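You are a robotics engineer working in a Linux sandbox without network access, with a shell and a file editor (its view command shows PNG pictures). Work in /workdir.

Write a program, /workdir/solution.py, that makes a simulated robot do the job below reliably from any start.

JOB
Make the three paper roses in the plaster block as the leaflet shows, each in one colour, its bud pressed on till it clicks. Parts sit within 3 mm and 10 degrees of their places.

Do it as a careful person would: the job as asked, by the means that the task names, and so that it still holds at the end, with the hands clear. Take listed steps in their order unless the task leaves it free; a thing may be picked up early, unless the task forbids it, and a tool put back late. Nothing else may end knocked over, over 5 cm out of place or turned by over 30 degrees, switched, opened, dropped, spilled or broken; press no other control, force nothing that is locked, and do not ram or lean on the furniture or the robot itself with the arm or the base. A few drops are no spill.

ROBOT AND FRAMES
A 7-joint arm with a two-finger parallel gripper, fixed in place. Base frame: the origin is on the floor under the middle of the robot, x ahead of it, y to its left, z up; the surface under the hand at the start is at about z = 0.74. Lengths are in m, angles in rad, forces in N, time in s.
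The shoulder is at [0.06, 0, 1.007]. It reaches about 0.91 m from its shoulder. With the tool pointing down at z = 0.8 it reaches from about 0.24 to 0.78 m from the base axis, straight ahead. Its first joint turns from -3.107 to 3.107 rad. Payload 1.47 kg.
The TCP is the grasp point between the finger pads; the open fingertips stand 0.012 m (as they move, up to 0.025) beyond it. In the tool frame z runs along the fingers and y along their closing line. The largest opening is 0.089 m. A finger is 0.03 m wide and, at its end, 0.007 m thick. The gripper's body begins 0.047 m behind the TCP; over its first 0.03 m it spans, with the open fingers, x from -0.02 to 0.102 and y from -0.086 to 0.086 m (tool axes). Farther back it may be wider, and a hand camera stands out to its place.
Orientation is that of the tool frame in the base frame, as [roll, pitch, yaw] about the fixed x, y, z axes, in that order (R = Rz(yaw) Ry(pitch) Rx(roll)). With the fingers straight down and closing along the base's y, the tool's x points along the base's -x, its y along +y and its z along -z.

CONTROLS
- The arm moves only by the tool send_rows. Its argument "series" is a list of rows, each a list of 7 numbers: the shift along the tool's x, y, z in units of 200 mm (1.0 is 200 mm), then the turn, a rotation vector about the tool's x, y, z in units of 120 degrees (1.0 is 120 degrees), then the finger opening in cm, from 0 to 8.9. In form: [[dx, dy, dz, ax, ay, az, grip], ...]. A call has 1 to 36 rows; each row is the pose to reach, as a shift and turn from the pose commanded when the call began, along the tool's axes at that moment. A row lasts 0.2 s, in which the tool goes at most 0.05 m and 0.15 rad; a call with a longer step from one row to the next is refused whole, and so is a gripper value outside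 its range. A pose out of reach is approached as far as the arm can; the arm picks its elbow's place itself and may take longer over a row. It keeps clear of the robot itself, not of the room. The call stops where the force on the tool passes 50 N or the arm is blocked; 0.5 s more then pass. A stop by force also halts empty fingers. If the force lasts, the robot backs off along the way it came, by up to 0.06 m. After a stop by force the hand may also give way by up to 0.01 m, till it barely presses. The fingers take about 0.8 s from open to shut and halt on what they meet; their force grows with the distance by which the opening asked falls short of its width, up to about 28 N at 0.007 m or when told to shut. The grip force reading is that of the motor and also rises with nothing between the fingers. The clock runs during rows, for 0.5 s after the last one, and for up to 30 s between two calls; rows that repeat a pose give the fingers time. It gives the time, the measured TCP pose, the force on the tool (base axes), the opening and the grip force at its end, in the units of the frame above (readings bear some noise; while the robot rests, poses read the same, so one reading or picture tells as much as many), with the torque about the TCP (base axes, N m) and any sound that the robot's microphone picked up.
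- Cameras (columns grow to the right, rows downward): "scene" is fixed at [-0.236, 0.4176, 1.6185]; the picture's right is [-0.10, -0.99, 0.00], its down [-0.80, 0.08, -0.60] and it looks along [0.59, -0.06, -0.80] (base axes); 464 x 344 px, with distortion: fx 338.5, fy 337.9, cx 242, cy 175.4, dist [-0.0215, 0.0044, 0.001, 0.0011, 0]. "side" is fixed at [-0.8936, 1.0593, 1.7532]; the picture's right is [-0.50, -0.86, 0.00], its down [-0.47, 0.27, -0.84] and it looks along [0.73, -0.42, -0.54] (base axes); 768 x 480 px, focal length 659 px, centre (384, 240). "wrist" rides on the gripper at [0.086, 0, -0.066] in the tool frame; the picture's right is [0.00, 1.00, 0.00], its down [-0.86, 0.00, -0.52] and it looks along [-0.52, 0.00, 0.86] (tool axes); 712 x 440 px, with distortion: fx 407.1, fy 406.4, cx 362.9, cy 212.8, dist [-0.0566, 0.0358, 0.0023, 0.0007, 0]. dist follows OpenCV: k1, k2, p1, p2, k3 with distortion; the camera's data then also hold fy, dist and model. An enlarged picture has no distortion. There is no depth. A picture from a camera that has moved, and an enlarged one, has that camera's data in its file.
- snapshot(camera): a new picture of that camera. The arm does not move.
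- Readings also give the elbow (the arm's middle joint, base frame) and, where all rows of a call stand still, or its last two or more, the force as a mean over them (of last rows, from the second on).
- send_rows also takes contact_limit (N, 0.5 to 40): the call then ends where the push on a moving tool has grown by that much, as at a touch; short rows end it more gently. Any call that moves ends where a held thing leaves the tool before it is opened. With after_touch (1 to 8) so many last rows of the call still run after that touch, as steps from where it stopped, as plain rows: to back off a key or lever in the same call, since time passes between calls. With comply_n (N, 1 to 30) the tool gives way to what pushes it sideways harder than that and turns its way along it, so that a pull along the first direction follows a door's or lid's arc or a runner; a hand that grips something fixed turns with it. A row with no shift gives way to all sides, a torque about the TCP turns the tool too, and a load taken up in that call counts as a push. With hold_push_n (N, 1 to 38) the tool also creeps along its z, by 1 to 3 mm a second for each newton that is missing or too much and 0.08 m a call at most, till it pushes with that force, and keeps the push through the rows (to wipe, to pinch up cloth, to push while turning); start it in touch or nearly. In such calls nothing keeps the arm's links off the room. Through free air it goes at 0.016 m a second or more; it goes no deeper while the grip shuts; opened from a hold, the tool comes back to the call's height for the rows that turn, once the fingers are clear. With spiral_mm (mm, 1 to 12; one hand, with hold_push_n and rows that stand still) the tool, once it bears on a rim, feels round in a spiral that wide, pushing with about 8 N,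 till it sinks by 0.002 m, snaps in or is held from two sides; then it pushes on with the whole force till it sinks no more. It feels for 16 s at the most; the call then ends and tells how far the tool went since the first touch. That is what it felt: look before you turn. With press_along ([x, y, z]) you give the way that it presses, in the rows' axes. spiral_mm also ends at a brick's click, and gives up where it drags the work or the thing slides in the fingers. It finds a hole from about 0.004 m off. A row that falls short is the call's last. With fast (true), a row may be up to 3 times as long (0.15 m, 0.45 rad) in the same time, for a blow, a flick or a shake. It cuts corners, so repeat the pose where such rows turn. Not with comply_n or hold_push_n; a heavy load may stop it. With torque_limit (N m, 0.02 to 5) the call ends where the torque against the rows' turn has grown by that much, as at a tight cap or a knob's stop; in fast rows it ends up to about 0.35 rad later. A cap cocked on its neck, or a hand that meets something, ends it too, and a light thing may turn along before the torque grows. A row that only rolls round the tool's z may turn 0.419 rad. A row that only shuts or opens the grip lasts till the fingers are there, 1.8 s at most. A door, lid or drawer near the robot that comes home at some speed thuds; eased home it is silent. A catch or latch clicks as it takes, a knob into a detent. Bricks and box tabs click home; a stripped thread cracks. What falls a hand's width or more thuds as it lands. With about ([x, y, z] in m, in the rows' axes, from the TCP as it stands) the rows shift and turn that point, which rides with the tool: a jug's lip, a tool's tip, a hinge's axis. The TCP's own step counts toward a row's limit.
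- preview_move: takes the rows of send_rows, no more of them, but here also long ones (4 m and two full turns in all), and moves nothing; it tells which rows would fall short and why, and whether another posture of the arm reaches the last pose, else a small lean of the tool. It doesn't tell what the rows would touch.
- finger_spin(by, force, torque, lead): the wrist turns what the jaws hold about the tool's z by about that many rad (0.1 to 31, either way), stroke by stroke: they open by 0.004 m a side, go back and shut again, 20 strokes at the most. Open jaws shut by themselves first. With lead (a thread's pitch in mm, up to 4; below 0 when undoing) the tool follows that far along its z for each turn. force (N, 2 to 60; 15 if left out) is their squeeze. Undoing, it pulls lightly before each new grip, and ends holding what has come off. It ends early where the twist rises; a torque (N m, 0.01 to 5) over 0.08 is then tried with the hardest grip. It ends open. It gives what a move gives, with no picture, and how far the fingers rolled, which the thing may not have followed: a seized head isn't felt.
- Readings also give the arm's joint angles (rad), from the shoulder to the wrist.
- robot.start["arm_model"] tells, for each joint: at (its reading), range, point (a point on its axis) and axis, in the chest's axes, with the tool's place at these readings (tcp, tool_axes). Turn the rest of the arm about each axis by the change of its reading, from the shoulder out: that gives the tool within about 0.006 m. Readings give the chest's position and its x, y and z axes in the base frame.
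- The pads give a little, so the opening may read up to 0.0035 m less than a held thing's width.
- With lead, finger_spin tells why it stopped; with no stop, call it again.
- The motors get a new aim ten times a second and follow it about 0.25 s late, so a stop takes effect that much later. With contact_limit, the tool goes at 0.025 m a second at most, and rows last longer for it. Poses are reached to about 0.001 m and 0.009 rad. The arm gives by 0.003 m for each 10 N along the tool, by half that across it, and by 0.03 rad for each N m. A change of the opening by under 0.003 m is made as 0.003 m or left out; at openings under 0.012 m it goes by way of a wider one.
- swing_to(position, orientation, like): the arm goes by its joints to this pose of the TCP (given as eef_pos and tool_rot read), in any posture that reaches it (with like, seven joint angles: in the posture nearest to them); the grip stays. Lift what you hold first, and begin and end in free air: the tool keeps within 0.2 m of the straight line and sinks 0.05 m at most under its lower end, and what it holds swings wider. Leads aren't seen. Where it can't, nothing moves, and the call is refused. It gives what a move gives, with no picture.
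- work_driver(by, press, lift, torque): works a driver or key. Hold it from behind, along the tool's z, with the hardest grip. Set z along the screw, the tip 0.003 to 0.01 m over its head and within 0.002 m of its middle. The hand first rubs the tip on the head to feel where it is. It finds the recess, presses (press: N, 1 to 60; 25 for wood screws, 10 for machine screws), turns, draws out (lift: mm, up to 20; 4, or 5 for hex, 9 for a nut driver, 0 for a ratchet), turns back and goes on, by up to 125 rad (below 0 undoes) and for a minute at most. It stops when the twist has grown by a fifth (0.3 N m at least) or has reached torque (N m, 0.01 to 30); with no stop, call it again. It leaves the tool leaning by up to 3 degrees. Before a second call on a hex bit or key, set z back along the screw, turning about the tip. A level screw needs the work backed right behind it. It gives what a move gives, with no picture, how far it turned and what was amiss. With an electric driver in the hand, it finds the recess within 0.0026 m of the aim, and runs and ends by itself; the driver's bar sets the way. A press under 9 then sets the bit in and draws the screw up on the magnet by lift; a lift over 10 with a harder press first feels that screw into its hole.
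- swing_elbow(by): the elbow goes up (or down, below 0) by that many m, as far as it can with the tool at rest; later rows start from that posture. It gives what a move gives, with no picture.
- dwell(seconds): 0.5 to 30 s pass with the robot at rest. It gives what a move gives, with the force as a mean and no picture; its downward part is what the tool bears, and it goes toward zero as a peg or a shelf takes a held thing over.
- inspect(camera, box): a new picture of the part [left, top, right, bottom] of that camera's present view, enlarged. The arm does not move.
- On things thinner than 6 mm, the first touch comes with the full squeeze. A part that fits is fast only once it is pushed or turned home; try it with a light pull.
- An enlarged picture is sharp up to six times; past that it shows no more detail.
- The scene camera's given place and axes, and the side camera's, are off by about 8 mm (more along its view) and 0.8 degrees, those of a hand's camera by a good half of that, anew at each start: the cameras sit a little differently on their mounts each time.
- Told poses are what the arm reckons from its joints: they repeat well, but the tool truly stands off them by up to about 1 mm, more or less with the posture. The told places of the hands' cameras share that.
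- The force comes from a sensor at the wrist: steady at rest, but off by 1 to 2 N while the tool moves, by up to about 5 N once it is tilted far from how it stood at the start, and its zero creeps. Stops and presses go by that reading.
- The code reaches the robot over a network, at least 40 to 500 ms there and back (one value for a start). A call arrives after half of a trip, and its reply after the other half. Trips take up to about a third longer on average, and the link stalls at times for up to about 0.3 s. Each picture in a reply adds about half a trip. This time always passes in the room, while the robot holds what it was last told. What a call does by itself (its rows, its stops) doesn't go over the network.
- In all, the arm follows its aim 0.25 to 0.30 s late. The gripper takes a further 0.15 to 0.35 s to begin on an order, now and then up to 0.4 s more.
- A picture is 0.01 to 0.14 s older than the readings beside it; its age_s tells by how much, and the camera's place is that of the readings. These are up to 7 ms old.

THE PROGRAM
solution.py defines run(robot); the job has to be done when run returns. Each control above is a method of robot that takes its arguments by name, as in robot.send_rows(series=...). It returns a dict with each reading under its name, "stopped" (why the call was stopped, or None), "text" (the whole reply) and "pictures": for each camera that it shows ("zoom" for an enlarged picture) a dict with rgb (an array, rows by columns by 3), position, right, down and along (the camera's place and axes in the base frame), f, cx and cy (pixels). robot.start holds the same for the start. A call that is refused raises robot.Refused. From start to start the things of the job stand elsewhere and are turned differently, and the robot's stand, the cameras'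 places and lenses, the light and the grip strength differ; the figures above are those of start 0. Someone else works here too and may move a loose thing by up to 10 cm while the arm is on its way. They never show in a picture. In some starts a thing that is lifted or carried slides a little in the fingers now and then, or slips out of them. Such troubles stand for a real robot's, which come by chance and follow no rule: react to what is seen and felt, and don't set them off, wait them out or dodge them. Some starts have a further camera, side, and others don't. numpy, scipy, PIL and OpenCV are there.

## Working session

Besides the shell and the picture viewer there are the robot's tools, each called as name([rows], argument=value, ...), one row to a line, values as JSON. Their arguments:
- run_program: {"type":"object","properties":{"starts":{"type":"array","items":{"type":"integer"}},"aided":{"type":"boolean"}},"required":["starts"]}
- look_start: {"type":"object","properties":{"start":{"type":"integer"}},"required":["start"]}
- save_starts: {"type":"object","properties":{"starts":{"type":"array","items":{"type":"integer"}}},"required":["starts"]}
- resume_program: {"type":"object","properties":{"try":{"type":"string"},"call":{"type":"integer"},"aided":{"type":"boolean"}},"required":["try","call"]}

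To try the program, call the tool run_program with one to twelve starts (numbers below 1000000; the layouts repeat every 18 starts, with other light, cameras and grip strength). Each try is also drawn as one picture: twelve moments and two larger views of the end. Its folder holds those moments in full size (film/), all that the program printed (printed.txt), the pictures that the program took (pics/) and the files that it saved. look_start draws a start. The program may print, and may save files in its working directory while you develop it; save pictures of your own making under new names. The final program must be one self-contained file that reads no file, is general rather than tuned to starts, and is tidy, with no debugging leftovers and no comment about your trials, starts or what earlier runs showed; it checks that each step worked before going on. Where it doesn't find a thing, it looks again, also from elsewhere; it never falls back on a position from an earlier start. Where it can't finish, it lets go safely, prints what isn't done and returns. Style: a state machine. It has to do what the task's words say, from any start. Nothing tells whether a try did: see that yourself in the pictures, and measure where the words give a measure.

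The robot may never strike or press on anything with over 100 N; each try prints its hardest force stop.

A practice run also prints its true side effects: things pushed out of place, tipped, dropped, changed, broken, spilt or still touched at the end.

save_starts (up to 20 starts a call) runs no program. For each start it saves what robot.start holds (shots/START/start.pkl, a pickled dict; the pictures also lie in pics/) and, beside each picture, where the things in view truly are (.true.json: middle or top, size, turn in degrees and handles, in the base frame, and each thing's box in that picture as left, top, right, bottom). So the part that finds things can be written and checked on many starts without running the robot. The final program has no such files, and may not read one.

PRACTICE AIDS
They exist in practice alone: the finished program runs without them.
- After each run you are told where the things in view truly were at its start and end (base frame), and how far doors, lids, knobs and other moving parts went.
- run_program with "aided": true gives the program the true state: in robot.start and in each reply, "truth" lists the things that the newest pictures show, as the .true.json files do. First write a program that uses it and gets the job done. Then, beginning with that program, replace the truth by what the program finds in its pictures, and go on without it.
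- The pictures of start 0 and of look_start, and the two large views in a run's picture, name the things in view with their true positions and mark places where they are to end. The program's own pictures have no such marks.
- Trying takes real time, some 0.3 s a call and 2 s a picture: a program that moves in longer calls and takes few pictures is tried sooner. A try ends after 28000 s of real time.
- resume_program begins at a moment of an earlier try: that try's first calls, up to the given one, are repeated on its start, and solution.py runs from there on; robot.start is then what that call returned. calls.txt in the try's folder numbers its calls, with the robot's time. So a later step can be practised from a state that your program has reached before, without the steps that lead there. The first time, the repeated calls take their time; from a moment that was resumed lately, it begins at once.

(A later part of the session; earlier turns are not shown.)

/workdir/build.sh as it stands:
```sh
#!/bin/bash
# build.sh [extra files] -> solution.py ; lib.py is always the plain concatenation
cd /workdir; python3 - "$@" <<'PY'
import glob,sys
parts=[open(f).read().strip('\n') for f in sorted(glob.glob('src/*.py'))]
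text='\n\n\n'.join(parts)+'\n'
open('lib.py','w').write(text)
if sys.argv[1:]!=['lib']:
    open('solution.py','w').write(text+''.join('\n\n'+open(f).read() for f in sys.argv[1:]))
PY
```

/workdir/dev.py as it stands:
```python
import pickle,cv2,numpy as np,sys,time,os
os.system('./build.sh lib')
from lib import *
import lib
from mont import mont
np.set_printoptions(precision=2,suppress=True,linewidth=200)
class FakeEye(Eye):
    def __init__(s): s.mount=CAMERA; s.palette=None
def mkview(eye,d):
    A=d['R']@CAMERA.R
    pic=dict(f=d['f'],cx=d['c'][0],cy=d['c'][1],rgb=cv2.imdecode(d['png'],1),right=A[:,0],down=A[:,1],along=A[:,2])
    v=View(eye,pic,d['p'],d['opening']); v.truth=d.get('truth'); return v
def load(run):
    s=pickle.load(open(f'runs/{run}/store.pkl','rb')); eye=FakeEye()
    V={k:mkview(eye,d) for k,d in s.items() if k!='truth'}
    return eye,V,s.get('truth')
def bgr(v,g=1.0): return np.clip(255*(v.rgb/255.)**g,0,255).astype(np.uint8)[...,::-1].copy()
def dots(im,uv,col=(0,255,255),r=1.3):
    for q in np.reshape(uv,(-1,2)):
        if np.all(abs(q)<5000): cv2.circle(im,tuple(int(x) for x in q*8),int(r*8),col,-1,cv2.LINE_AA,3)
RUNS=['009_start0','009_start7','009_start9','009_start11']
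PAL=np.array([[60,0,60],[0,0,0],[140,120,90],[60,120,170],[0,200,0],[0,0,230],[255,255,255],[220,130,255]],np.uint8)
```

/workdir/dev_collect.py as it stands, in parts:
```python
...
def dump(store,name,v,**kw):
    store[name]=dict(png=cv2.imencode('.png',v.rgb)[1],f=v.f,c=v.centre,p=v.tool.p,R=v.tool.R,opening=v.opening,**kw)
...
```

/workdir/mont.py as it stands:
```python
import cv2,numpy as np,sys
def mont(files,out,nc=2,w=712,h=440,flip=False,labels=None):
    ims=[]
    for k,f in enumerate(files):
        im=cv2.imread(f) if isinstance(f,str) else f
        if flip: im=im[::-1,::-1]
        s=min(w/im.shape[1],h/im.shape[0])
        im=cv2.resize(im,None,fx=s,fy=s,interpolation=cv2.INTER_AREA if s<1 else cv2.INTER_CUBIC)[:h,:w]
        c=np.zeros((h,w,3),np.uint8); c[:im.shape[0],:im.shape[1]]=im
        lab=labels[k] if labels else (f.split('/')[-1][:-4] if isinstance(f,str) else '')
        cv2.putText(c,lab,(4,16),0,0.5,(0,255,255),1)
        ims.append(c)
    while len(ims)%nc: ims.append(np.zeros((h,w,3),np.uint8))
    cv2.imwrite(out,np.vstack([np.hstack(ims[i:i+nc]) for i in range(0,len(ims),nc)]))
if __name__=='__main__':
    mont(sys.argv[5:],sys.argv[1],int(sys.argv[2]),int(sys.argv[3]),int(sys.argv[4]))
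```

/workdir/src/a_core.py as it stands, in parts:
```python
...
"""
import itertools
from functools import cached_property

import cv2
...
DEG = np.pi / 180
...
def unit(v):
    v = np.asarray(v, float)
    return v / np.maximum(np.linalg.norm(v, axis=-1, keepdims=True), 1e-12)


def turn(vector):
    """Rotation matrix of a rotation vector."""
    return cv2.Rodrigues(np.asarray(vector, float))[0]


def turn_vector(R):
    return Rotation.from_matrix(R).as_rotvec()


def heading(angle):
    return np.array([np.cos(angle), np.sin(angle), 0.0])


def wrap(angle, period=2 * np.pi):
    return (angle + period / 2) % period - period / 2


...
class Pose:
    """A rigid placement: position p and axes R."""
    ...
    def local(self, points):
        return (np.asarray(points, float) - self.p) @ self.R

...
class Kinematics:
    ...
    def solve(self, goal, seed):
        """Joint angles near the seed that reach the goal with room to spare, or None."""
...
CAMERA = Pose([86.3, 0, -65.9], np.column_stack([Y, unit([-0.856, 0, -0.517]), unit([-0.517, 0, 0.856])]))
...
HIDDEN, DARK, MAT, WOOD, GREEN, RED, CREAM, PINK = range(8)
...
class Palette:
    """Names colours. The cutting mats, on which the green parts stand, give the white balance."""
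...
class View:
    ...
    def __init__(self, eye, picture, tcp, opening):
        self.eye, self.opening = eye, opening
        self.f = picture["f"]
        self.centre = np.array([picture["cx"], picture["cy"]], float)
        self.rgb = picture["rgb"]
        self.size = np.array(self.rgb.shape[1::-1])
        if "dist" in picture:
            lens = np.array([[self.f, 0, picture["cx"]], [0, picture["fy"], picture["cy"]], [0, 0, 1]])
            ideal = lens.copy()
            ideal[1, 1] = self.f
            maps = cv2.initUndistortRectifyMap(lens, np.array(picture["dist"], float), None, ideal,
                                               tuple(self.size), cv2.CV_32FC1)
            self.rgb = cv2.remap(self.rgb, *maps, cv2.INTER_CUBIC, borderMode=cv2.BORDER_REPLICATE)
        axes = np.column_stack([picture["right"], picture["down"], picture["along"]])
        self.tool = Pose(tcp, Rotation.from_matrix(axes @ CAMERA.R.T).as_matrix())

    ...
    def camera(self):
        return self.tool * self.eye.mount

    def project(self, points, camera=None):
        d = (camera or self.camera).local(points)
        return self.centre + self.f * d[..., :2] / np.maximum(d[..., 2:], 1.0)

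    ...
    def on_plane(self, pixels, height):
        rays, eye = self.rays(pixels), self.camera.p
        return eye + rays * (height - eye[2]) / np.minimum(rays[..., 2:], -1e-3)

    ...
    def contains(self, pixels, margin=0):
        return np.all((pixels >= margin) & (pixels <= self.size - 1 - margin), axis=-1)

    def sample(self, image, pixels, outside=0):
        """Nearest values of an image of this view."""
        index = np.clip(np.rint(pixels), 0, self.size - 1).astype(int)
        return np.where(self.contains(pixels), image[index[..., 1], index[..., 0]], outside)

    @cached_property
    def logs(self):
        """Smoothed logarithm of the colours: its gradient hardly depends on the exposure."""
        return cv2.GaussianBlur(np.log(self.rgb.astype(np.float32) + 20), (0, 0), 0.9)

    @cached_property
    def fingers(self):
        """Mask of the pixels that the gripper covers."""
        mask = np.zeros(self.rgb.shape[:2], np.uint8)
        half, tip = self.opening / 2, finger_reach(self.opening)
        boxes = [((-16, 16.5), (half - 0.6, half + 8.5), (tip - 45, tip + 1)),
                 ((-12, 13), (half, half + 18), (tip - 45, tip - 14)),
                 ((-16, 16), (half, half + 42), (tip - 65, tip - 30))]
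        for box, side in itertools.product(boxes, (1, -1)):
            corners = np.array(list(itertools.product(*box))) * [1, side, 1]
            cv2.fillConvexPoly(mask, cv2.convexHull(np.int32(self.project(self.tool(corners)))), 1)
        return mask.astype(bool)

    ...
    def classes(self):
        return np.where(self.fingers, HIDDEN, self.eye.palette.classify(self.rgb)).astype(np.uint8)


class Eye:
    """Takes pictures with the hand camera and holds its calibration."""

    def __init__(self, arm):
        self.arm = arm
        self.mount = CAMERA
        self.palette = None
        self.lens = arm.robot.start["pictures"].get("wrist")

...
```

View /workdir/v/a.png

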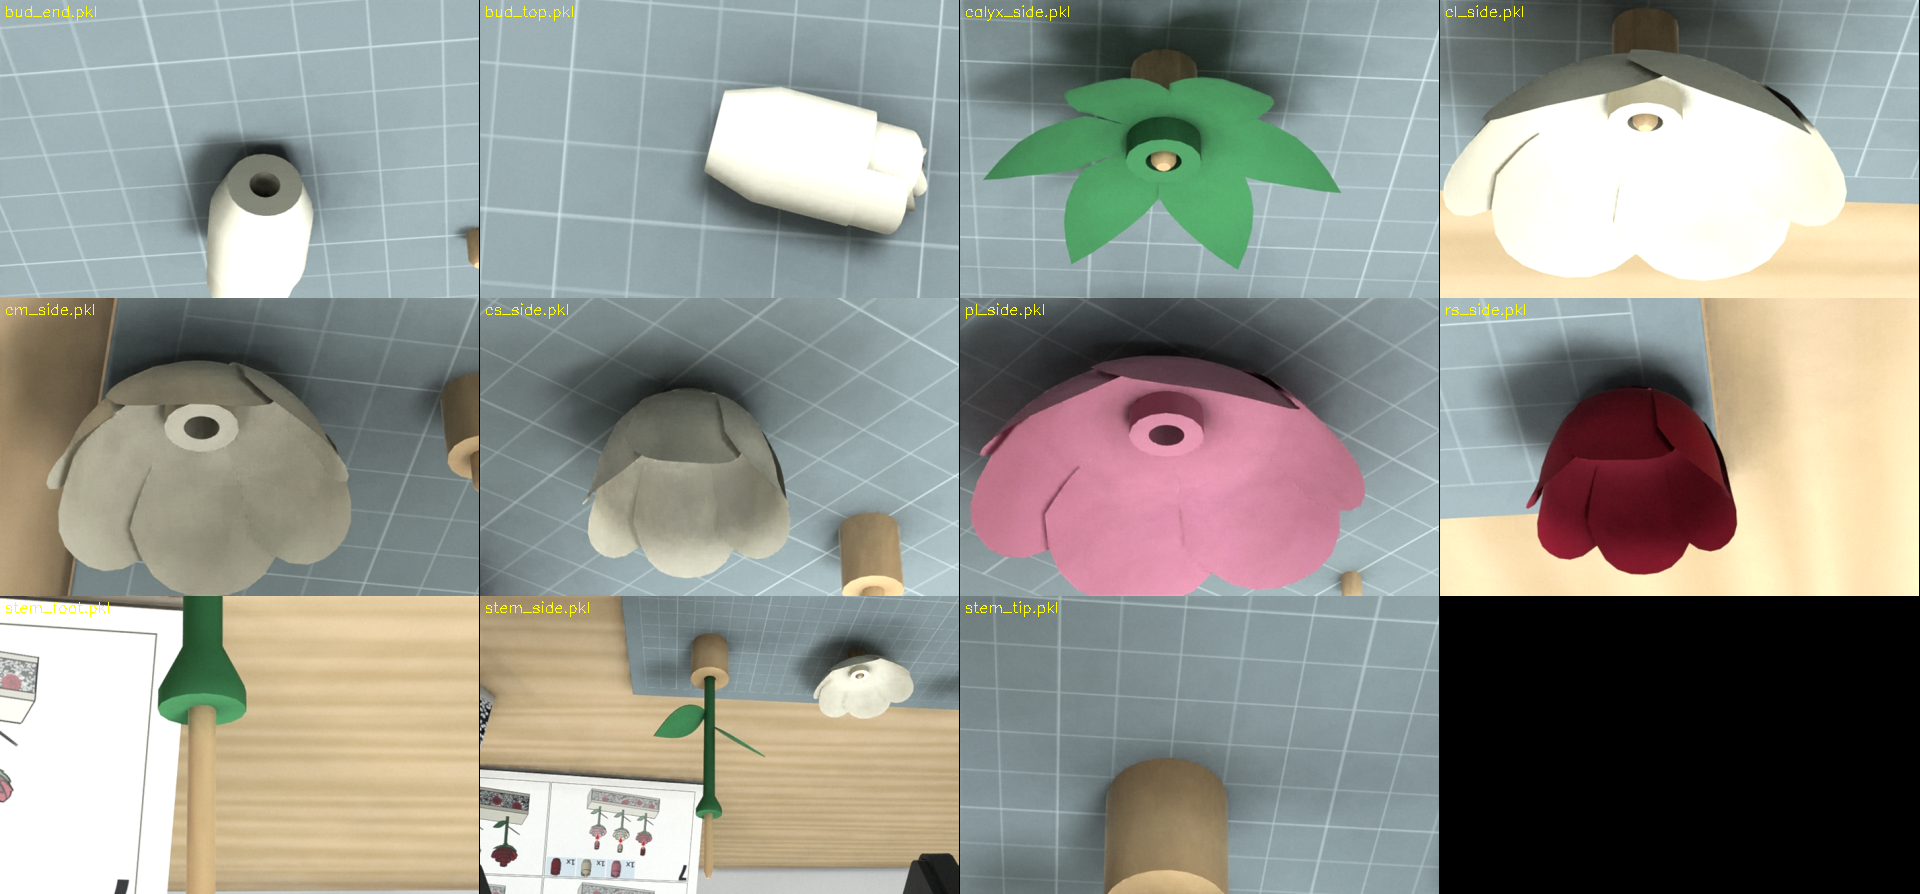

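```bash
cd /workdir && cat > src/b_shapes.py <<'EOF'
# ---------------------------------------------------------------- shapes of the things

def samples(line, spacing=2.5):
    """Evenly spaced points of a polyline and its direction at each."""
    line = np.asarray(line, float)
    run = np.r_[0, np.cumsum(np.linalg.norm(np.diff(line, axis=0), axis=1))]
    marks = np.linspace(0, run[-1], 2 * max(1, int(round(run[-1] / spacing))) + 1)
    points = np.column_stack([np.interp(marks, run, line[:, k]) for k in range(3)])
    return points[1::2], unit(points[2::2] - points[:-2:2])


def circle(radius, height, x=0.0, count=24):
    angles = np.linspace(0, 2 * np.pi, count, endpoint=False)
    ring = np.column_stack([np.cos(angles), np.sin(angles), 0 * angles])
    return radius * ring + [x, 0, height], np.cross(Z, ring)


class Shape:
    """A part that is round about its z axis, with further outlines. The origin is its underside."""

    period = 2 * np.pi
    limb_weight = 1.0

    def __init__(self, name, profile, outlines=(), details=()):
        self.name = name
        self.profile = np.array(profile, float)
        self.height = self.profile[-1, 1]
        curves = [*outlines, *details]
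        self.points = np.concatenate([np.zeros((0, 3))] + [c[0] for c in curves])
        self.tangents = np.concatenate([np.zeros((0, 3))] + [c[1] for c in curves])
        self.is_detail = np.arange(len(self.points)) >= sum(len(c[0]) for c in outlines)
        rows, slopes = samples(np.insert(self.profile, 1, 0, axis=1), min(2.0, self.height / 20))
        turns = np.array([turn(Z * a) for a in np.linspace(0, 2 * np.pi, 37)])
        self.surface = np.einsum("aij,rj->rai", turns, rows)
        self.normals = np.einsum("aij,rj->rai", turns, np.cross(Y, slopes))
        self.middle = Z * (self.profile[0, 1] + self.height) / 2

    @cached_property
    def skin(self):
        """Points that span the part."""
        surface = self.surface[::2, :-1:3].reshape(-1, 3)
        return np.r_[surface[self.covers(surface)], self.points[::2]]

    @cached_property
    def radius(self):
        return np.linalg.norm(self.skin - self.middle, axis=1).max()

    def covers(self, points):
        """Whether the wall is there at these points of the round surface."""
        return np.ones(points.shape[:-1], bool)

    def rays(self, points, eye):
        return points[:, None] + np.arange(1.5, 50, 1.5)[:, None] * unit(eye - points)[:, None]

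    def hides(self, points, eye):
        path = self.rays(points, eye)
        wall = np.interp(path[..., 2], self.profile[:, 1], self.profile[:, 0], left=0, right=0)
        return np.any(np.hypot(path[..., 0], path[..., 1]) < wall - 0.3, axis=1)

    def limb(self, eye):
        """Where the round surface turns away from the eye, with its normals there."""
        grid = np.concatenate([self.surface, self.normals], axis=-1)
        facing = np.sum((eye - self.surface) * self.normals, axis=-1)
        found = []
        for first, second in ((np.s_[:-1, :-1], np.s_[1:, :-1]), (np.s_[:, :-1], np.s_[:, 1:])):
            a, b = facing[first], facing[second]
            flips = a * b < 0
            share = (a[flips] / (a[flips] - b[flips]))[:, None]
            found.append(grid[first][flips] * (1 - share) + grid[second][flips] * share)
        found = np.concatenate(found)
        found = found[self.covers(found[:, :3])]
        return found[:, :3], unit(found[:, 3:])

    def edges(self, eye):
        """Edges seen from the eye: points, normals across the line of sight, weights, detail flags."""
        limb, outward = self.limb(eye)
        points = np.r_[self.points, limb]
        normals = np.r_[unit(np.cross(self.tangents, self.points - eye)), outward]
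        weights = np.r_[np.ones(len(self.points)), np.full(len(limb), self.limb_weight)]
        detail = np.r_[self.is_detail, np.zeros(len(limb), bool)]
        seen = ~self.hides(points + np.r_[0 * self.points, 0.5 * outward], eye)
        return points[seen], normals[seen], weights[seen], detail[seen]


class Bowl(Shape):
    """Six petals round a hub. One petal's rim is given as (angle in degrees, radius, height)."""

    period = np.pi / 3
    limb_weight = 0.3
    HUB = 5.0

    def __init__(self, name, profile, rim):
        angles, radii, heights = np.array(rim, float).T
        self.rim = angles * DEG, heights
        self.span = radii.max()
        petals = [np.column_stack([radii * np.cos(a), radii * np.sin(a), heights])
                  for a in angles * DEG + self.period * np.arange(6)[:, None]]
        super().__init__(name, profile, [samples(petal, self.span / 12) for petal in petals],
                         [circle(5.47, self.HUB), circle(2.58, self.HUB, count=16)])

    def covers(self, points):
        angle = wrap(np.arctan2(points[..., 1], points[..., 0]), self.period)
        return points[..., 2] < np.interp(angle, *self.rim)

    def hides(self, points, eye):
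        path = self.rays(points, eye)
        radius, height = np.hypot(path[..., 0], path[..., 1]), path[..., 2]
        inside = radius < np.interp(height, self.profile[:, 1], self.profile[:, 0], left=0)
        which, step = np.nonzero(inside[:, 1:] != inside[:, :-1])
        crossing = (path[which, step] + path[which, step + 1]) / 2
        hidden = np.any((radius < 5.3) & (height > 0) & (height < self.HUB - 0.2), axis=1)
        hidden[which[self.covers(crossing - 0.5 * Z)]] = True
        return hidden


class Slab(Shape):
    """A flat face given by its outlines alone."""

    period = np.pi

    def __init__(self, name, outlines, details=()):
        super().__init__(name, [(0, -1), (0, 0)], outlines, details)

    def covers(self, points):
        return np.zeros(points.shape[:-1], bool)


def leaf(base, tip, across, widths):
    """Outline of a flat leaf from its half widths along the midrib."""
    midrib = np.linspace(base, tip, len(widths))
    side = np.outer(widths, unit(across))
    return samples(np.r_[midrib[1:] + side[1:], (midrib - side)[-2:0:-1]])


def rectangle(x, y, spacing):
    corners = np.array([(x[0], y[0], 0), (x[1], y[0], 0), (x[1], y[1], 0), (x[0], y[1], 0)], float)
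    return [samples([a, b], spacing) for a, b in zip(corners, np.roll(corners, -1, axis=0))]
EOF
cat > src/c_parts.py <<'EOF'
CALYX = Bowl("calyx", [(5.5, 0), (10, 0.7), (14.6, 2), (19.5, 4.1), (23.7, 7.5), (26.6, 10)],
             [(-29, 14.6, 2), (-23, 17.2, 3), (-17.5, 19.5, 4.1), (-12, 21.8, 5.6), (-6, 24, 7.5), (0, 26.4, 9.8),
              (6, 24, 7.5), (12, 21.8, 5.6), (17.5, 19.5, 4.1), (23, 17.2, 3), (29, 14.6, 2)])
LARGE = Bowl("large ring", [(5.5, 0), (12, 1.5), (17, 4), (21, 7.2), (25.2, 12), (28.7, 18)],
             [(-40, 23.7, 10.7), (-34, 25.7, 13.6), (-27, 27, 15.8), (-20, 27.9, 17.1), (-10, 28.5, 17.9), (0, 28.7, 18),
              (10, 28.5, 17.3), (20, 27.7, 15.5), (27, 26.6, 13.3), (33, 25.2, 10.7)])
MEDIUM = Bowl("medium ring", [(5.5, 0), (10.5, 1.8), (14.5, 5), (17.5, 9), (20, 14.5), (22.2, 20)],
              [(-37, 19, 13.9), (-31, 20, 16.3), (-25, 20.9, 18.1), (-18, 21.5, 19.2), (-9, 22, 20), (0, 22.2, 20),
               (9, 22.2, 19.7), (18, 21.9, 18.6), (25, 21.3, 17.1), (31, 20.6, 15.1)])
SMALL = Bowl("small ring", [(5.5, 0), (8.5, 2), (11, 5.5), (12.7, 10), (14, 15), (15.2, 20.4)],
             [(-39, 12.9, 15), (-33, 13.5, 17.3), (-26, 14.1, 18.8), (-20, 14.6, 19.8), (-10, 15, 20.4), (0, 15.2, 20.4),
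              (10, 15.25, 20), (20, 14.9, 18.7), (26, 14.4, 17.1), (33, 14, 14.9)])
BUD = Shape("bud", [(5.45, 0), (7.8, 7), (7.7, 20), (7.0, 25.5), (3, 27.8)], [circle(5.45, 0), circle(6.8, 26)])
LEAF = [0, 4.5, 7.3, 8.3, 7.6, 5.6, 2.9, 0]
STEM = Shape("stem", [(2, 0), (3, 2.5), (3, 97.5), (6.5, 105.5), (6.5, 108), (2, 108.1), (2, 135.5), (0.9, 139)],
             [circle(6.5, 108), circle(2, 0, count=12), circle(0.9, 139, count=8)],
             [leaf((2, 0, 47), (30, 0, 63), Y, LEAF), leaf((-2, 0, 57), (-29.3, 0, 75), Y, LEAF)])
SPIKE = Shape("spike", [(2, 112), (2, 135.5), (0.9, 139)], [circle(0.9, 139, count=8)])
COLLAR = 108.0
HOLES = np.array([-80.0, 0.0, 80.0])
BLOCK_SIZE = np.array([236.0, 58.0, 50.0])
BLOCK = Slab("block", rectangle((-118, 118), (-29, 29), 5), [circle(3.5, 0, x, 16) for x in HOLES])
EOF
cat > src/d_fit.py <<'EOF'
# ---------------------------------------------------------------- fitting shapes to pictures

Fit = namedtuple("Fit", "pose support detail count")
Prior = namedtuple("Prior", "pose axes spread")
COARSE, FINE = (6, 5, 4, 3, 2), (2, 1.5, 1, 0.8, 0.6)


def find_edges(view, points, normals, reach, colour):
    """How far along each normal (mm) the picture shows an edge, how clearly, and where it can be seen."""
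    pixels = view.project(points)
    across = view.project(points + normals) - pixels
    scale = np.maximum(np.linalg.norm(across, axis=1), 1e-3)
    across = across / scale[:, None]
    step = max(1.0, reach * np.median(scale) / 8)
    count = max(2, int(np.ceil(reach * np.median(scale) / step))) + 2
    ticks = step * np.arange(-count, count + 1)
    line = pixels[:, None] + ticks[:, None] * across[:, None]
    aside = 1.5 * step * (across[:, ::-1] * [1, -1])[:, None]
    values = sum(cv2.remap(view.smooth, np.float32(line + k * aside), None, cv2.INTER_LINEAR,
                           borderMode=cv2.BORDER_REPLICATE) for k in (-1, 0, 1)) / 3
    change = values[:, 2:] - values[:, :-2]
    slope = np.linalg.norm(change, axis=2)
    before, here, after = slope[:, :-2], slope[:, 1:-1], slope[:, 2:]
    contrast = np.linalg.norm(change[:, 1:-1] / (values[:, 2:-2] + 25), axis=2)
    clarity = (here >= before) & (here >= after) & (contrast > 0.015)
    clarity = clarity * contrast / (contrast + 0.05)
    if colour is not None:
        clarity = clarity * np.where(view.sample(view.near(colour), line[:, 2:-2]), 1, 0.2)
    clarity = clarity * ~view.sample(view.covered, line[:, 2:-2], True)
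    pick = np.arange(len(points)), np.argmax(clarity * np.exp(-0.5 * (ticks[2:-2] / ticks[-3]) ** 2), axis=1)
    bend = np.minimum(before - 2 * here + after, -1e-6)[pick]
    offset = ticks[2:-2][pick[1]] + step * np.clip(0.5 * (before - after)[pick] / bend, -0.5, 0.5)
    return offset / scale, clarity[pick], ~view.sample(view.covered, pixels, True)


def fit(shape, colour, views, pose, reaches=FINE, prior=None, squeezed=False, screens=()):
    """Moves a shape till its edges lie on those of the pictures.

    A squeezed part may be narrower along the fingers' closing line. Screens are (shape, pose) pairs
    that may hide it. The result tells which share of all edges and of the details was found in place.
    """
    prior = prior or Prior(pose, np.eye(3), [15, 15, 15, 0.5, 0.5, 0.5])
    closing, squeeze = views[0].tool.R[:, 1], 0.0
    for reach in reaches:
        centre, data = pose(shape.middle), []
        for view in views:
            eye = view.camera.p
            points, normals, weights, detail = shape.edges(pose.local(eye))
            points, normals = pose(points), normals @ pose.R.T
            points += squeeze * np.outer((points - centre) @ closing, closing)
            offsets, clarity, seen = find_edges(view, points, normals, reach, colour)
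            for screen, place in screens:
                seen &= ~screen.hides(place.local(points), place.local(eye))
            arms = points - centre
            data.append(np.column_stack([normals, np.cross(arms, normals), (arms @ closing) * (normals @ closing),
                                         offsets, clarity, weights, detail])[seen])
        data = np.concatenate(data)
        J, (offsets, clarity, weights, detail) = data[:, :7], data[:, 7:].T
        pull = np.zeros((7, 7))
        pull[:3, :3] = pull[3:6, 3:6] = prior.axes.T
        pull[6, 6] = 1
        pull /= np.r_[prior.spread, 0.04 if squeezed else 1e-6][:, None]
        away = np.r_[centre - prior.pose(shape.middle), turn_vector(pose.R @ prior.pose.R.T), squeeze]
        step = np.zeros(7)
        for tolerance in reach * np.array([0.6, 0.4, 0.3]):
            trust = weights * clarity / (1 + ((offsets - J @ step) / tolerance) ** 2) / (0.1 + 0.4 * reach) ** 2
            step = np.linalg.solve(J.T * trust @ J + pull.T @ pull, J.T * trust @ offsets - pull.T @ pull @ away)
        R = turn(step[3:6]) @ pose.R
        pose, squeeze = Pose(centre + step[:3] - R @ shape.middle, R), squeeze + step[6]
    hits = weights * np.minimum(2.5 * clarity, 1) * np.exp(-0.5 * ((offsets - J @ step) / (0.15 + 0.2 * reach)) ** 2)
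    return Fit(pose, hits.sum() / (weights.sum() + 3), hits @ detail / (detail.sum() + 3), len(hits))
EOF
python3 - <<'EOF'
s=open('src/a_core.py').read()
s=s.replace('import itertools\n','import itertools\nfrom collections import namedtuple\n')
old=s[s.index('    @cached_property\n    def logs'):s.index('    @cached_property\n    def fingers')]
s=s.replace(old,'''    @cached_property
    def smooth(self):
        return cv2.GaussianBlur(self.rgb.astype(np.float32), (0, 0), 0.9)

''')
s=s.replace('def fingers(self):','def covered(self):').replace('self.fingers, HIDDEN','self.covered, HIDDEN')
s=s.replace('''.astype(np.uint8)


class Eye''','''.astype(np.uint8)

    def near(self, colour):
        """Mask of the pixels of a colour and their neighbours."""
        if colour not in self.masks:
            mask = cv2.morphologyEx(np.uint8(self.classes == colour), cv2.MORPH_OPEN, np.ones((3, 3)))
            self.masks[colour] = cv2.dilate(mask, np.ones((9, 9))) > 0
        return self.masks[colour]


class Eye''')
s=s.replace('''        self.eye, self.opening = eye, opening
''','''        self.eye, self.opening, self.masks = eye, opening, {}
''')
open('src/a_core.py','w').write(s)
EOF
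cat > src/e_survey.py <<'EOF'
# ---------------------------------------------------------------- finding things on the bench

class Mosaic:
    """Colour classes of several views, laid on level planes of a grid."""

    def __init__(self, views, low, high, cell):
        self.views, self.low, self.cell = views, np.array(low, float), cell
        self.shape = tuple(np.int32((np.array(high) - low) / cell))

    def place(self, index):
        return self.low + self.cell * np.array(index)

    def layers(self, height):
        """What each view shows at the cells of a plane."""
        corners = np.float32(list(itertools.product(*[(0, 20)] * 2)))
        for view in self.views:
            middle = (view.on_plane(view.centre, height)[:2] - self.low) / self.cell
            cells = np.float32(corners + np.rint(middle))
            pixels = view.project(np.column_stack([self.place(cells), np.full(4, height)]))
            warp = cv2.getPerspectiveTransform(cells[:, ::-1].copy(), np.float32(pixels))
            yield cv2.warpPerspective(view.classes, warp, self.shape[::-1],
                                      flags=cv2.INTER_NEAREST | cv2.WARP_INVERSE_MAP)

    def shares(self, height):
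        """For each class, the share of the views that show it at each cell of a plane."""
        counts = np.zeros((8, *self.shape), np.float32)
        for layer in self.layers(height):
            counts += layer == np.arange(8)[:, None, None]
        counts[HIDDEN] = 0
        return counts / np.maximum(counts.sum(axis=0), 1)

    def match(self, image, template, radius, angles):
        """Best place and turn of a template, a function of its own coordinates, and its score."""
        ticks = self.cell * np.arange(-int(radius / self.cell), int(radius / self.cell) + 1)
        x, y = np.meshgrid(ticks, ticks, indexing="ij")
        best = -np.inf, None, None
        for angle in angles:
            kernel = template(x * np.cos(angle) + y * np.sin(angle), y * np.cos(angle) - x * np.sin(angle))
            score = cv2.filter2D(image, -1, np.float32(kernel), borderType=cv2.BORDER_CONSTANT)
            peak = np.unravel_index(score.argmax(), score.shape)
            if score[peak] > best[0]:
                best = score[peak], self.place(peak), angle
        return best


def bench_mosaic(views, cell):
    return Mosaic(views, (-300, -900), (1100, 1000), cell)


def find_block(views, top):
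    """Rough pose of the block's top face: a pale bar with nothing pale round it."""
    def bar(u, v):
        inner, outer = (abs(u) < 116) & (abs(v) < 27), (abs(u) < 140) & (abs(v) < 52)
        band = outer & ~((abs(u) < 124) & (abs(v) < 35))
        return inner / inner.sum() - band / band.sum()

    mosaic = bench_mosaic(views, 4.0)
    score, place, angle = mosaic.match(mosaic.shares(top)[CREAM], bar, 150, np.arange(0, 180, 4) * DEG)
    return Pose([*place, top], turn(Z * angle)) if score > 0.55 else None


def find_hole(view, guess, reach):
    """Pixel of the dark spot on the pale block within so many mm of a guessed point, or None."""
    scale, pixel = view.scale(guess), view.project(guess)
    half = int((reach + 8) * scale)
    if not view.contains(pixel, half):
        return None
    corner = np.int32(pixel) - half
    window = np.s_[corner[1]:corner[1] + 2 * half + 1, corner[0]:corner[0] + 2 * half + 1]
    grey = view.smooth[window].mean(axis=2)
    ground = cv2.morphologyEx(grey, cv2.MORPH_CLOSE, np.ones([int(5 * scale) * 2 + 1] * 2))
    darkness = np.clip((0.9 - grey / np.maximum(ground, 1)) / 0.35, 0, 1)
    count, labels, stats, middles = cv2.connectedComponentsWithStats(np.uint8(darkness > 0.1))
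    for k in sorted(range(1, count), key=lambda k: np.linalg.norm(middles[k] - half)):
        spot = cv2.dilate(np.uint8(labels == k), np.ones((3, 3))) > 0
        around = (cv2.dilate(np.uint8(spot), np.ones([int(3 * scale) * 2 + 1] * 2)) > 0) & ~spot
        if (15 < darkness[spot].sum() / scale ** 2 < 70 and max(stats[k, 2:4]) < 11 * scale + 3
                and np.mean(view.classes[window][around] == CREAM) > 0.85):
            moments = cv2.moments(darkness * spot)
            return corner + np.array([moments["m10"], moments["m01"]]) / moments["m00"]
    return None


def calibrate(eye, views, block):
    """Sets the camera's mount from the block's holes; gives the block's pose, or None if too few agree."""
    def unpack(x):
        return (Pose(CAMERA.p + x[:3], turn(x[3:6]) @ CAMERA.R),
                Pose(block.p + x[6:9], turn(Z * x[9]) @ block.R))

    def misses(x):
        mount, top = unpack(x)
        errors = [view.project(top(hole * X), view.tool * mount) - pixel for view, hole, pixel in spots]
        return np.r_[np.ravel(errors) / 0.5, x / [6, 6, 6, 0.012, 0.012, 0.012, 20, 20, 4, 0.2]]

    x, top = np.zeros(10), block
    for reach in (16, 6):
        spots = [(view, hole, find_hole(view, top(hole * X), reach)) for view in views for hole in HOLES]
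        spots = [spot for spot in spots if spot[2] is not None]
        if len(spots) < 10:
            return None
        x = least_squares(misses, x, loss="soft_l1", x_scale=[1, 1, 1, .002, .002, .002, 1, 1, 1, .01]).x
        eye.mount, top = unpack(x)
    return top if np.median(abs(misses(x)[:-10])) < 1.5 else None
EOF
cat >> dev.py <<'EOF'
def prep(run):
    eye,V,T=load(run); S=[v for k,v in V.items() if k.startswith('survey')]
    eye.palette=Palette(S); b=find_block(S,790)
    top=calibrate(eye,S+[v for k,v in V.items() if k.startswith('cal')],b)
    for v in V.values():
        for k in ('covered','classes'): v.__dict__.pop(k,None)
    return eye,V,T,S,b,top
def draw(v,shape,pose,g=0.7,im=None,r=1.2):
    im=bgr(v,g) if im is None else im
    P,N,W,D=shape.edges(pose.local(v.camera.p)); uv=v.project(pose(P))
    dots(im,uv[W==1],r=r); dots(im,uv[W<1],(255,255,0),r=r); return im
EOF
cat > t_cal.py <<'EOF'
from dev import *
for r in RUNS:
    t0=time.time(); eye,V,T,S,b,top=prep(r)
    t=[t for t in T if 'block' in t['name']][0]
    print(r,b.p,b.spin/DEG,'->',top.p,top.spin/DEG,'truth',t['centre'],t['yaw'],eye.mount.p-CAMERA.p,turn_vector(eye.mount.R@CAMERA.R.T)*1e3,time.time()-t0)
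    e=[ (lambda p: np.nan if p is None else np.linalg.norm(p-v.project(top(h*X))))(find_hole(v,top(h*X),6)) for k,v in V.items() if k.startswith('cal') for h in HOLES]; print(np.array(e))
EOF
python3 t_cal.py
```

```text
/workdir/lib.py:402: RuntimeWarning: divide by zero encountered in scalar divide
  marks = np.linspace(0, run[-1], 2 * max(1, int(round(run[-1] / spacing))) + 1)
Traceback (most recent call last):
  File "/workdir/t_cal.py", line 1, in <module>
    from dev import *
  File "/workdir/dev.py", line 3, in <module>
    from lib import *
  File "/workdir/lib.py", line 556, in <module>
    BLOCK = Slab("block", rectangle((-118, 118), (-29, 29), 5), [circle(3.5, 0, x, 16) for x in HOLES])
  File "/workdir/lib.py", line 517, in __init__
    super().__init__(name, [(0, -1), (0, 0)], outlines, details)
    ~~~~~~~~~~~~~~~~^^^^^^^^^^^^^^^^^^^^^^^^^^^^^^^^^^^^^^^^^^^^
  File "/workdir/lib.py", line 427, in __init__
    rows, slopes = samples(np.insert(self.profile, 1, 0, axis=1), min(2.0, self.height / 20))
                   ~~~~~~~^^^^^^^^^^^^^^^^^^^^^^^^^^^^^^^^^^^^^^^^^^^^^^^^^^^^^^^^^^^^^^^^^^^
  File "/workdir/lib.py", line 402, in samples
    marks = np.linspace(0, run[-1], 2 * max(1, int(round(run[-1] / spacing))) + 1)
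                                                   ~~~~~^^^^^^^^^^^^^^^^^^^
OverflowError: cannot convert float infinity to integer
```

```bash
cd /workdir && sed -i 's/axis=1), min(2.0, self.height \/ 20))/axis=1), 1.5)/' src/b_shapes.py && python3 t_cal.py
```

```text
009_start0 [420. 412. 790.] 24.0 -> [427.82 410.81 789.6 ] 24.554477705276025 truth [0.428, 0.411, 0.765] 25.0 [-2.58  1.45 -3.16] [-2.73 -3.05 -7.73] 0.8010587692260742
[0.23 0.01 0.09 0.47 0.5   nan 0.64 0.37 0.25 0.27 0.1  0.42  nan 0.1  0.21 0.17 0.27 0.11]
009_start7 [364. 432. 790.] 24.0 -> [363.86 428.37 789.03] 23.142152161197536 truth [0.365, 0.428, 0.765] -157.0 [-1.46 -2.94  3.81] [-1.58  3.87  1.51] 0.7168064117431641
[0.15 0.28 0.47 0.17 0.33 0.05 0.25 0.07 0.18 0.2  0.03 0.16 0.29 0.32 0.42 0.68 0.69 0.85]
009_start9 [464.  44. 790.] 108.0 -> [464.81  45.81 790.02] 108.6489603640526 truth [0.465, 0.046, 0.765] -71.0 [-1.96  3.88  4.57] [ 0.59  0.23 -2.56] 0.6436266899108887
[0.09 0.08 0.24 0.22 0.26  nan 0.31 0.16 0.26 0.69 0.37 0.36  nan 0.23 0.45 0.12 0.17 0.18]
009_start11 [464. 368. 790.] 72.0 -> [464.81 373.37 789.2 ] 69.22466316569246 truth [0.464, 0.374, 0.765] 69.0 [ 9.21  0.81 -0.96] [ 0.25 -9.06 -8.54] 0.6518464088439941
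[0.43 0.47 0.64 0.93 0.85 0.86 0.19 0.06 0.26 0.66 0.43 0.22 0.78 0.74 0.87 0.24 0.21 0.52]
```

```bash
cd /workdir && cat >> src/d_fit.py <<'EOF'


def colour_share(shape, colour, views, pose):
    """The share of a part's outline area that shows its colour, in the view where it is least."""
    points = pose(shape.middle + 0.8 * (shape.skin - shape.middle))
    classes = [view.sample(view.classes, view.project(points)) for view in views]
    return min(np.sum(c == colour) / (np.sum(c != HIDDEN) + 3) for c in classes)


def merit(result):
    return result.support + 0.3 * result.detail


def recognise(shape, colour, views, middle):
    """Best fit of a loose part near a point, tried from many attitudes, the likely ones first."""
    def start(R):
        return Pose(middle - R @ shape.middle, R)

    if isinstance(shape, Bowl):
        groups = [[(0, 1), (25, 6)], [(50, 10), (75, 12), (100, 12)], [(125, 10), (150, 6), (180, 1)]]
        spins = np.array([0, 20, -20]) * DEG
    else:
        groups = [[(90, 18)], [(0, 1), (65, 12), (115, 12)]]
        spins = np.arange(0, 360, 45 if shape is STEM else 360) * DEG
    best = None
    for group in groups:
        attitudes = [turn(heading(side) * tilt * DEG) for tilt, count in group
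                     for side in np.arange(count) * 2 * np.pi / count]
        rough = sorted((fit(shape, colour, views, start(R), COARSE) for R in attitudes), key=merit)[-4:]
        fine = [fit(shape, colour, views, Pose(r.pose.p, r.pose.R @ turn(Z * spin)), (3, 2.5, *FINE))
                for r in rough for spin in spins]
        best = max(fine + [best] * (best is not None), key=merit)
        if best.support > 0.7:
            break
    return best
EOF
cat >> dev.py <<'EOF'
def kind(name):
    sh=STEM if 'stem' in name else CALYX if 'calyx' in name else LARGE if 'large' in name else MEDIUM if 'medium' in name else SMALL if 'small' in name else BUD
    co=RED if 'red' in name else PINK if 'pink' in name else CREAM if 'cream' in name else GREEN
    return sh,co
EOF
cat > t_fit.py <<'EOF'
from dev import *
ims=[]; out=[]
for r in RUNS:
    eye,V,T,S,b,top=prep(r)
    for k in V:
        if not (k.startswith('part') and k.endswith('a')): continue
        vs=[V[k],V[k[:-1]+'b']]; t=vs[0].truth; sh,co=kind(t['name']); c=np.array(t['centre'])*1000
        if sh is STEM: continue
        t0=time.time(); f=recognise(sh,co,vs,np.r_[c[:2]+[2,-2],760]); dt=time.time()-t0
        m=f.pose(sh.middle)
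        print(r[9:],k,t['name'][:12],'sup %.2f det %.2f col %.2f'%(f.support,f.detail,colour_share(sh,co,vs,f.pose)),m-c,'tilt %.1f/%s'%(f.pose.tilt/DEG,t['tilt']),'dspin %.1f'%(wrap(f.pose.spin-t['yaw']*DEG,np.pi/3)/DEG),'%.1fs'%dt)
        im=draw(vs[0],sh,f.pose); u=vs[0].project(m).astype(int); ims.append(im[max(0,u[1]-130):u[1]+130,max(0,u[0]-130):u[0]+130]); out.append((r,k,f.pose.p,f.pose.R))
mont(ims,'v/a.png',7,260,260); pickle.dump(out,open('fits.pkl','wb'))
EOF
python3 t_fit.py
```

```text
0 part0a pink small p sup 0.88 det 0.94 col 0.95 [-1.55 -0.72 -0.41] tilt 0.1/0 dspin 2.6 0.2s
0 part4a pink large p sup 0.91 det 0.94 col 0.97 [-0.77 -0.23  0.52] tilt 20.1/20 dspin 2.5 0.2s
0 part6a cream small  sup 0.88 det 0.94 col 0.96 [-0.9  -1.14 -0.65] tilt 0.4/0 dspin 3.1 0.2s
0 part7a red large pe sup 0.92 det 0.95 col 0.96 [-0.7  -0.55  0.46] tilt 0.2/0 dspin 3.9 0.2s
0 part9a green calyx sup 0.90 det 0.95 col 0.94 [-0.19 -1.32  0.4 ] tilt 0.6/0 dspin 0.6 0.2s
0 part10a cream large  sup 0.88 det 0.92 col 0.96 [ 0.54 -0.95  0.25] tilt 0.2/0 dspin 3.6 0.2s
0 part13a red small pe sup 0.89 det 0.91 col 0.95 [ 0.47 -0.84 -0.64] tilt 0.1/0 dspin 2.2 0.2s
0 part14a pink medium  sup 0.91 det 0.92 col 0.96 [-0.11 -0.86 -0.36] tilt 0.1/0 dspin 2.0 0.2s
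7 part0a pink small p sup 0.88 det 0.94 col 0.96 [-0.53  1.34 -1.34] tilt 0.4/0 dspin 3.6 0.2s
7 part2a red medium p sup 0.91 det 0.93 col 0.95 [-0.76  1.16 -2.45] tilt 7.1/7 dspin 1.1 0.2s
7 part4a pink large p sup 0.56 det 0.57 col 0.97 [ 0.17  0.97 -0.62] tilt 1.1/0 dspin 4.1 1.0s
7 part6a cream small  sup 0.81 det 0.93 col 0.96 [-1.54  1.48 -1.52] tilt 1.0/0 dspin 3.3 0.2s
7 part8a red large pe sup 0.88 det 0.92 col 0.95 [-0.52  0.27 -2.13] tilt 20.6/21 dspin 2.4 0.2s
7 part9a cream large  sup 0.84 det 0.93 col 0.96 [-1.32  0.62 -0.69] tilt 0.6/0 dspin 3.8 0.2s
7 part12a green calyx sup 0.87 det 0.90 col 0.95 [-1.02 -0.24 -1.51] tilt 0.4/0 dspin 0.9 0.2s
7 part13a pink medium  sup 0.80 det 0.85 col 0.98 [-2.13 -0.75 -0.28] tilt 31.0/31 dspin 3.0 0.2s
9 part1a pink small p sup 0.91 det 0.93 col 0.96 [-0.75  0.11  0.51] tilt 0.2/0 dspin 3.0 0.2s
9 part8a red large pe sup 0.90 det 0.93 col 0.94 [-1.09 -0.25 -0.31] tilt 15.7/16 dspin 4.6 0.2s
9 part9a cream large  sup 0.57 det 0.65 col 0.95 [ 0.35 -0.2   0.11] tilt 1.6/0 dspin 3.9 0.9s
9 part13a red small pe sup 0.81 det 0.91 col 0.96 [-0.35 -0.74 -1.24] tilt 19.1/20 dspin 4.4 0.2s
9 part14a pink medium  sup 0.91 det 0.95 col 0.97 [-0.48 -1.11  0.23] tilt 26.2/26 dspin 3.7 0.2s
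11 part0a cream medium sup 0.79 det 0.88 col 0.95 [-0.34 -1.53 -2.13] tilt 0.2/0 dspin 1.3 0.2s
11 part1a red medium p sup 0.88 det 0.89 col 0.95 [-0.6  -0.96 -0.64] tilt 0.4/0 dspin 0.8 0.2s
11 part3a pink small p sup 0.85 det 0.91 col 0.96 [ 0.2  -1.14 -0.79] tilt 0.4/0 dspin 2.3 0.2s
11 part5a pink large p sup 0.85 det 0.90 col 0.97 [ 0.06 -1.23 -0.87] tilt 0.3/0 dspin 3.2 0.2s
11 part8a red large pe sup 0.77 det 0.79 col 0.96 [ 0.43 -1.07 -1.54] tilt 12.6/13 dspin 2.4 0.2s
11 part9a cream large  sup 0.87 det 0.92 col 0.96 [ 1.39 -0.61 -0.18] tilt 0.1/0 dspin 3.9 0.2s
11 part11a red small pe sup 0.84 det 0.93 col 0.95 [ 1.6  -0.61 -2.62] tilt 0.4/0 dspin 3.2 0.2s
11 part12a green calyx sup 0.81 det 0.84 col 0.93 [ 1.14 -0.5  -0.63] tilt 0.4/0 dspin 0.8 0.2s
11 part14a pink medium  sup 0.78 det 0.89 col 0.96 [ 1.02 -0.09 -3.21] tilt 19.2/20 dspin 2.3 0.2s
```

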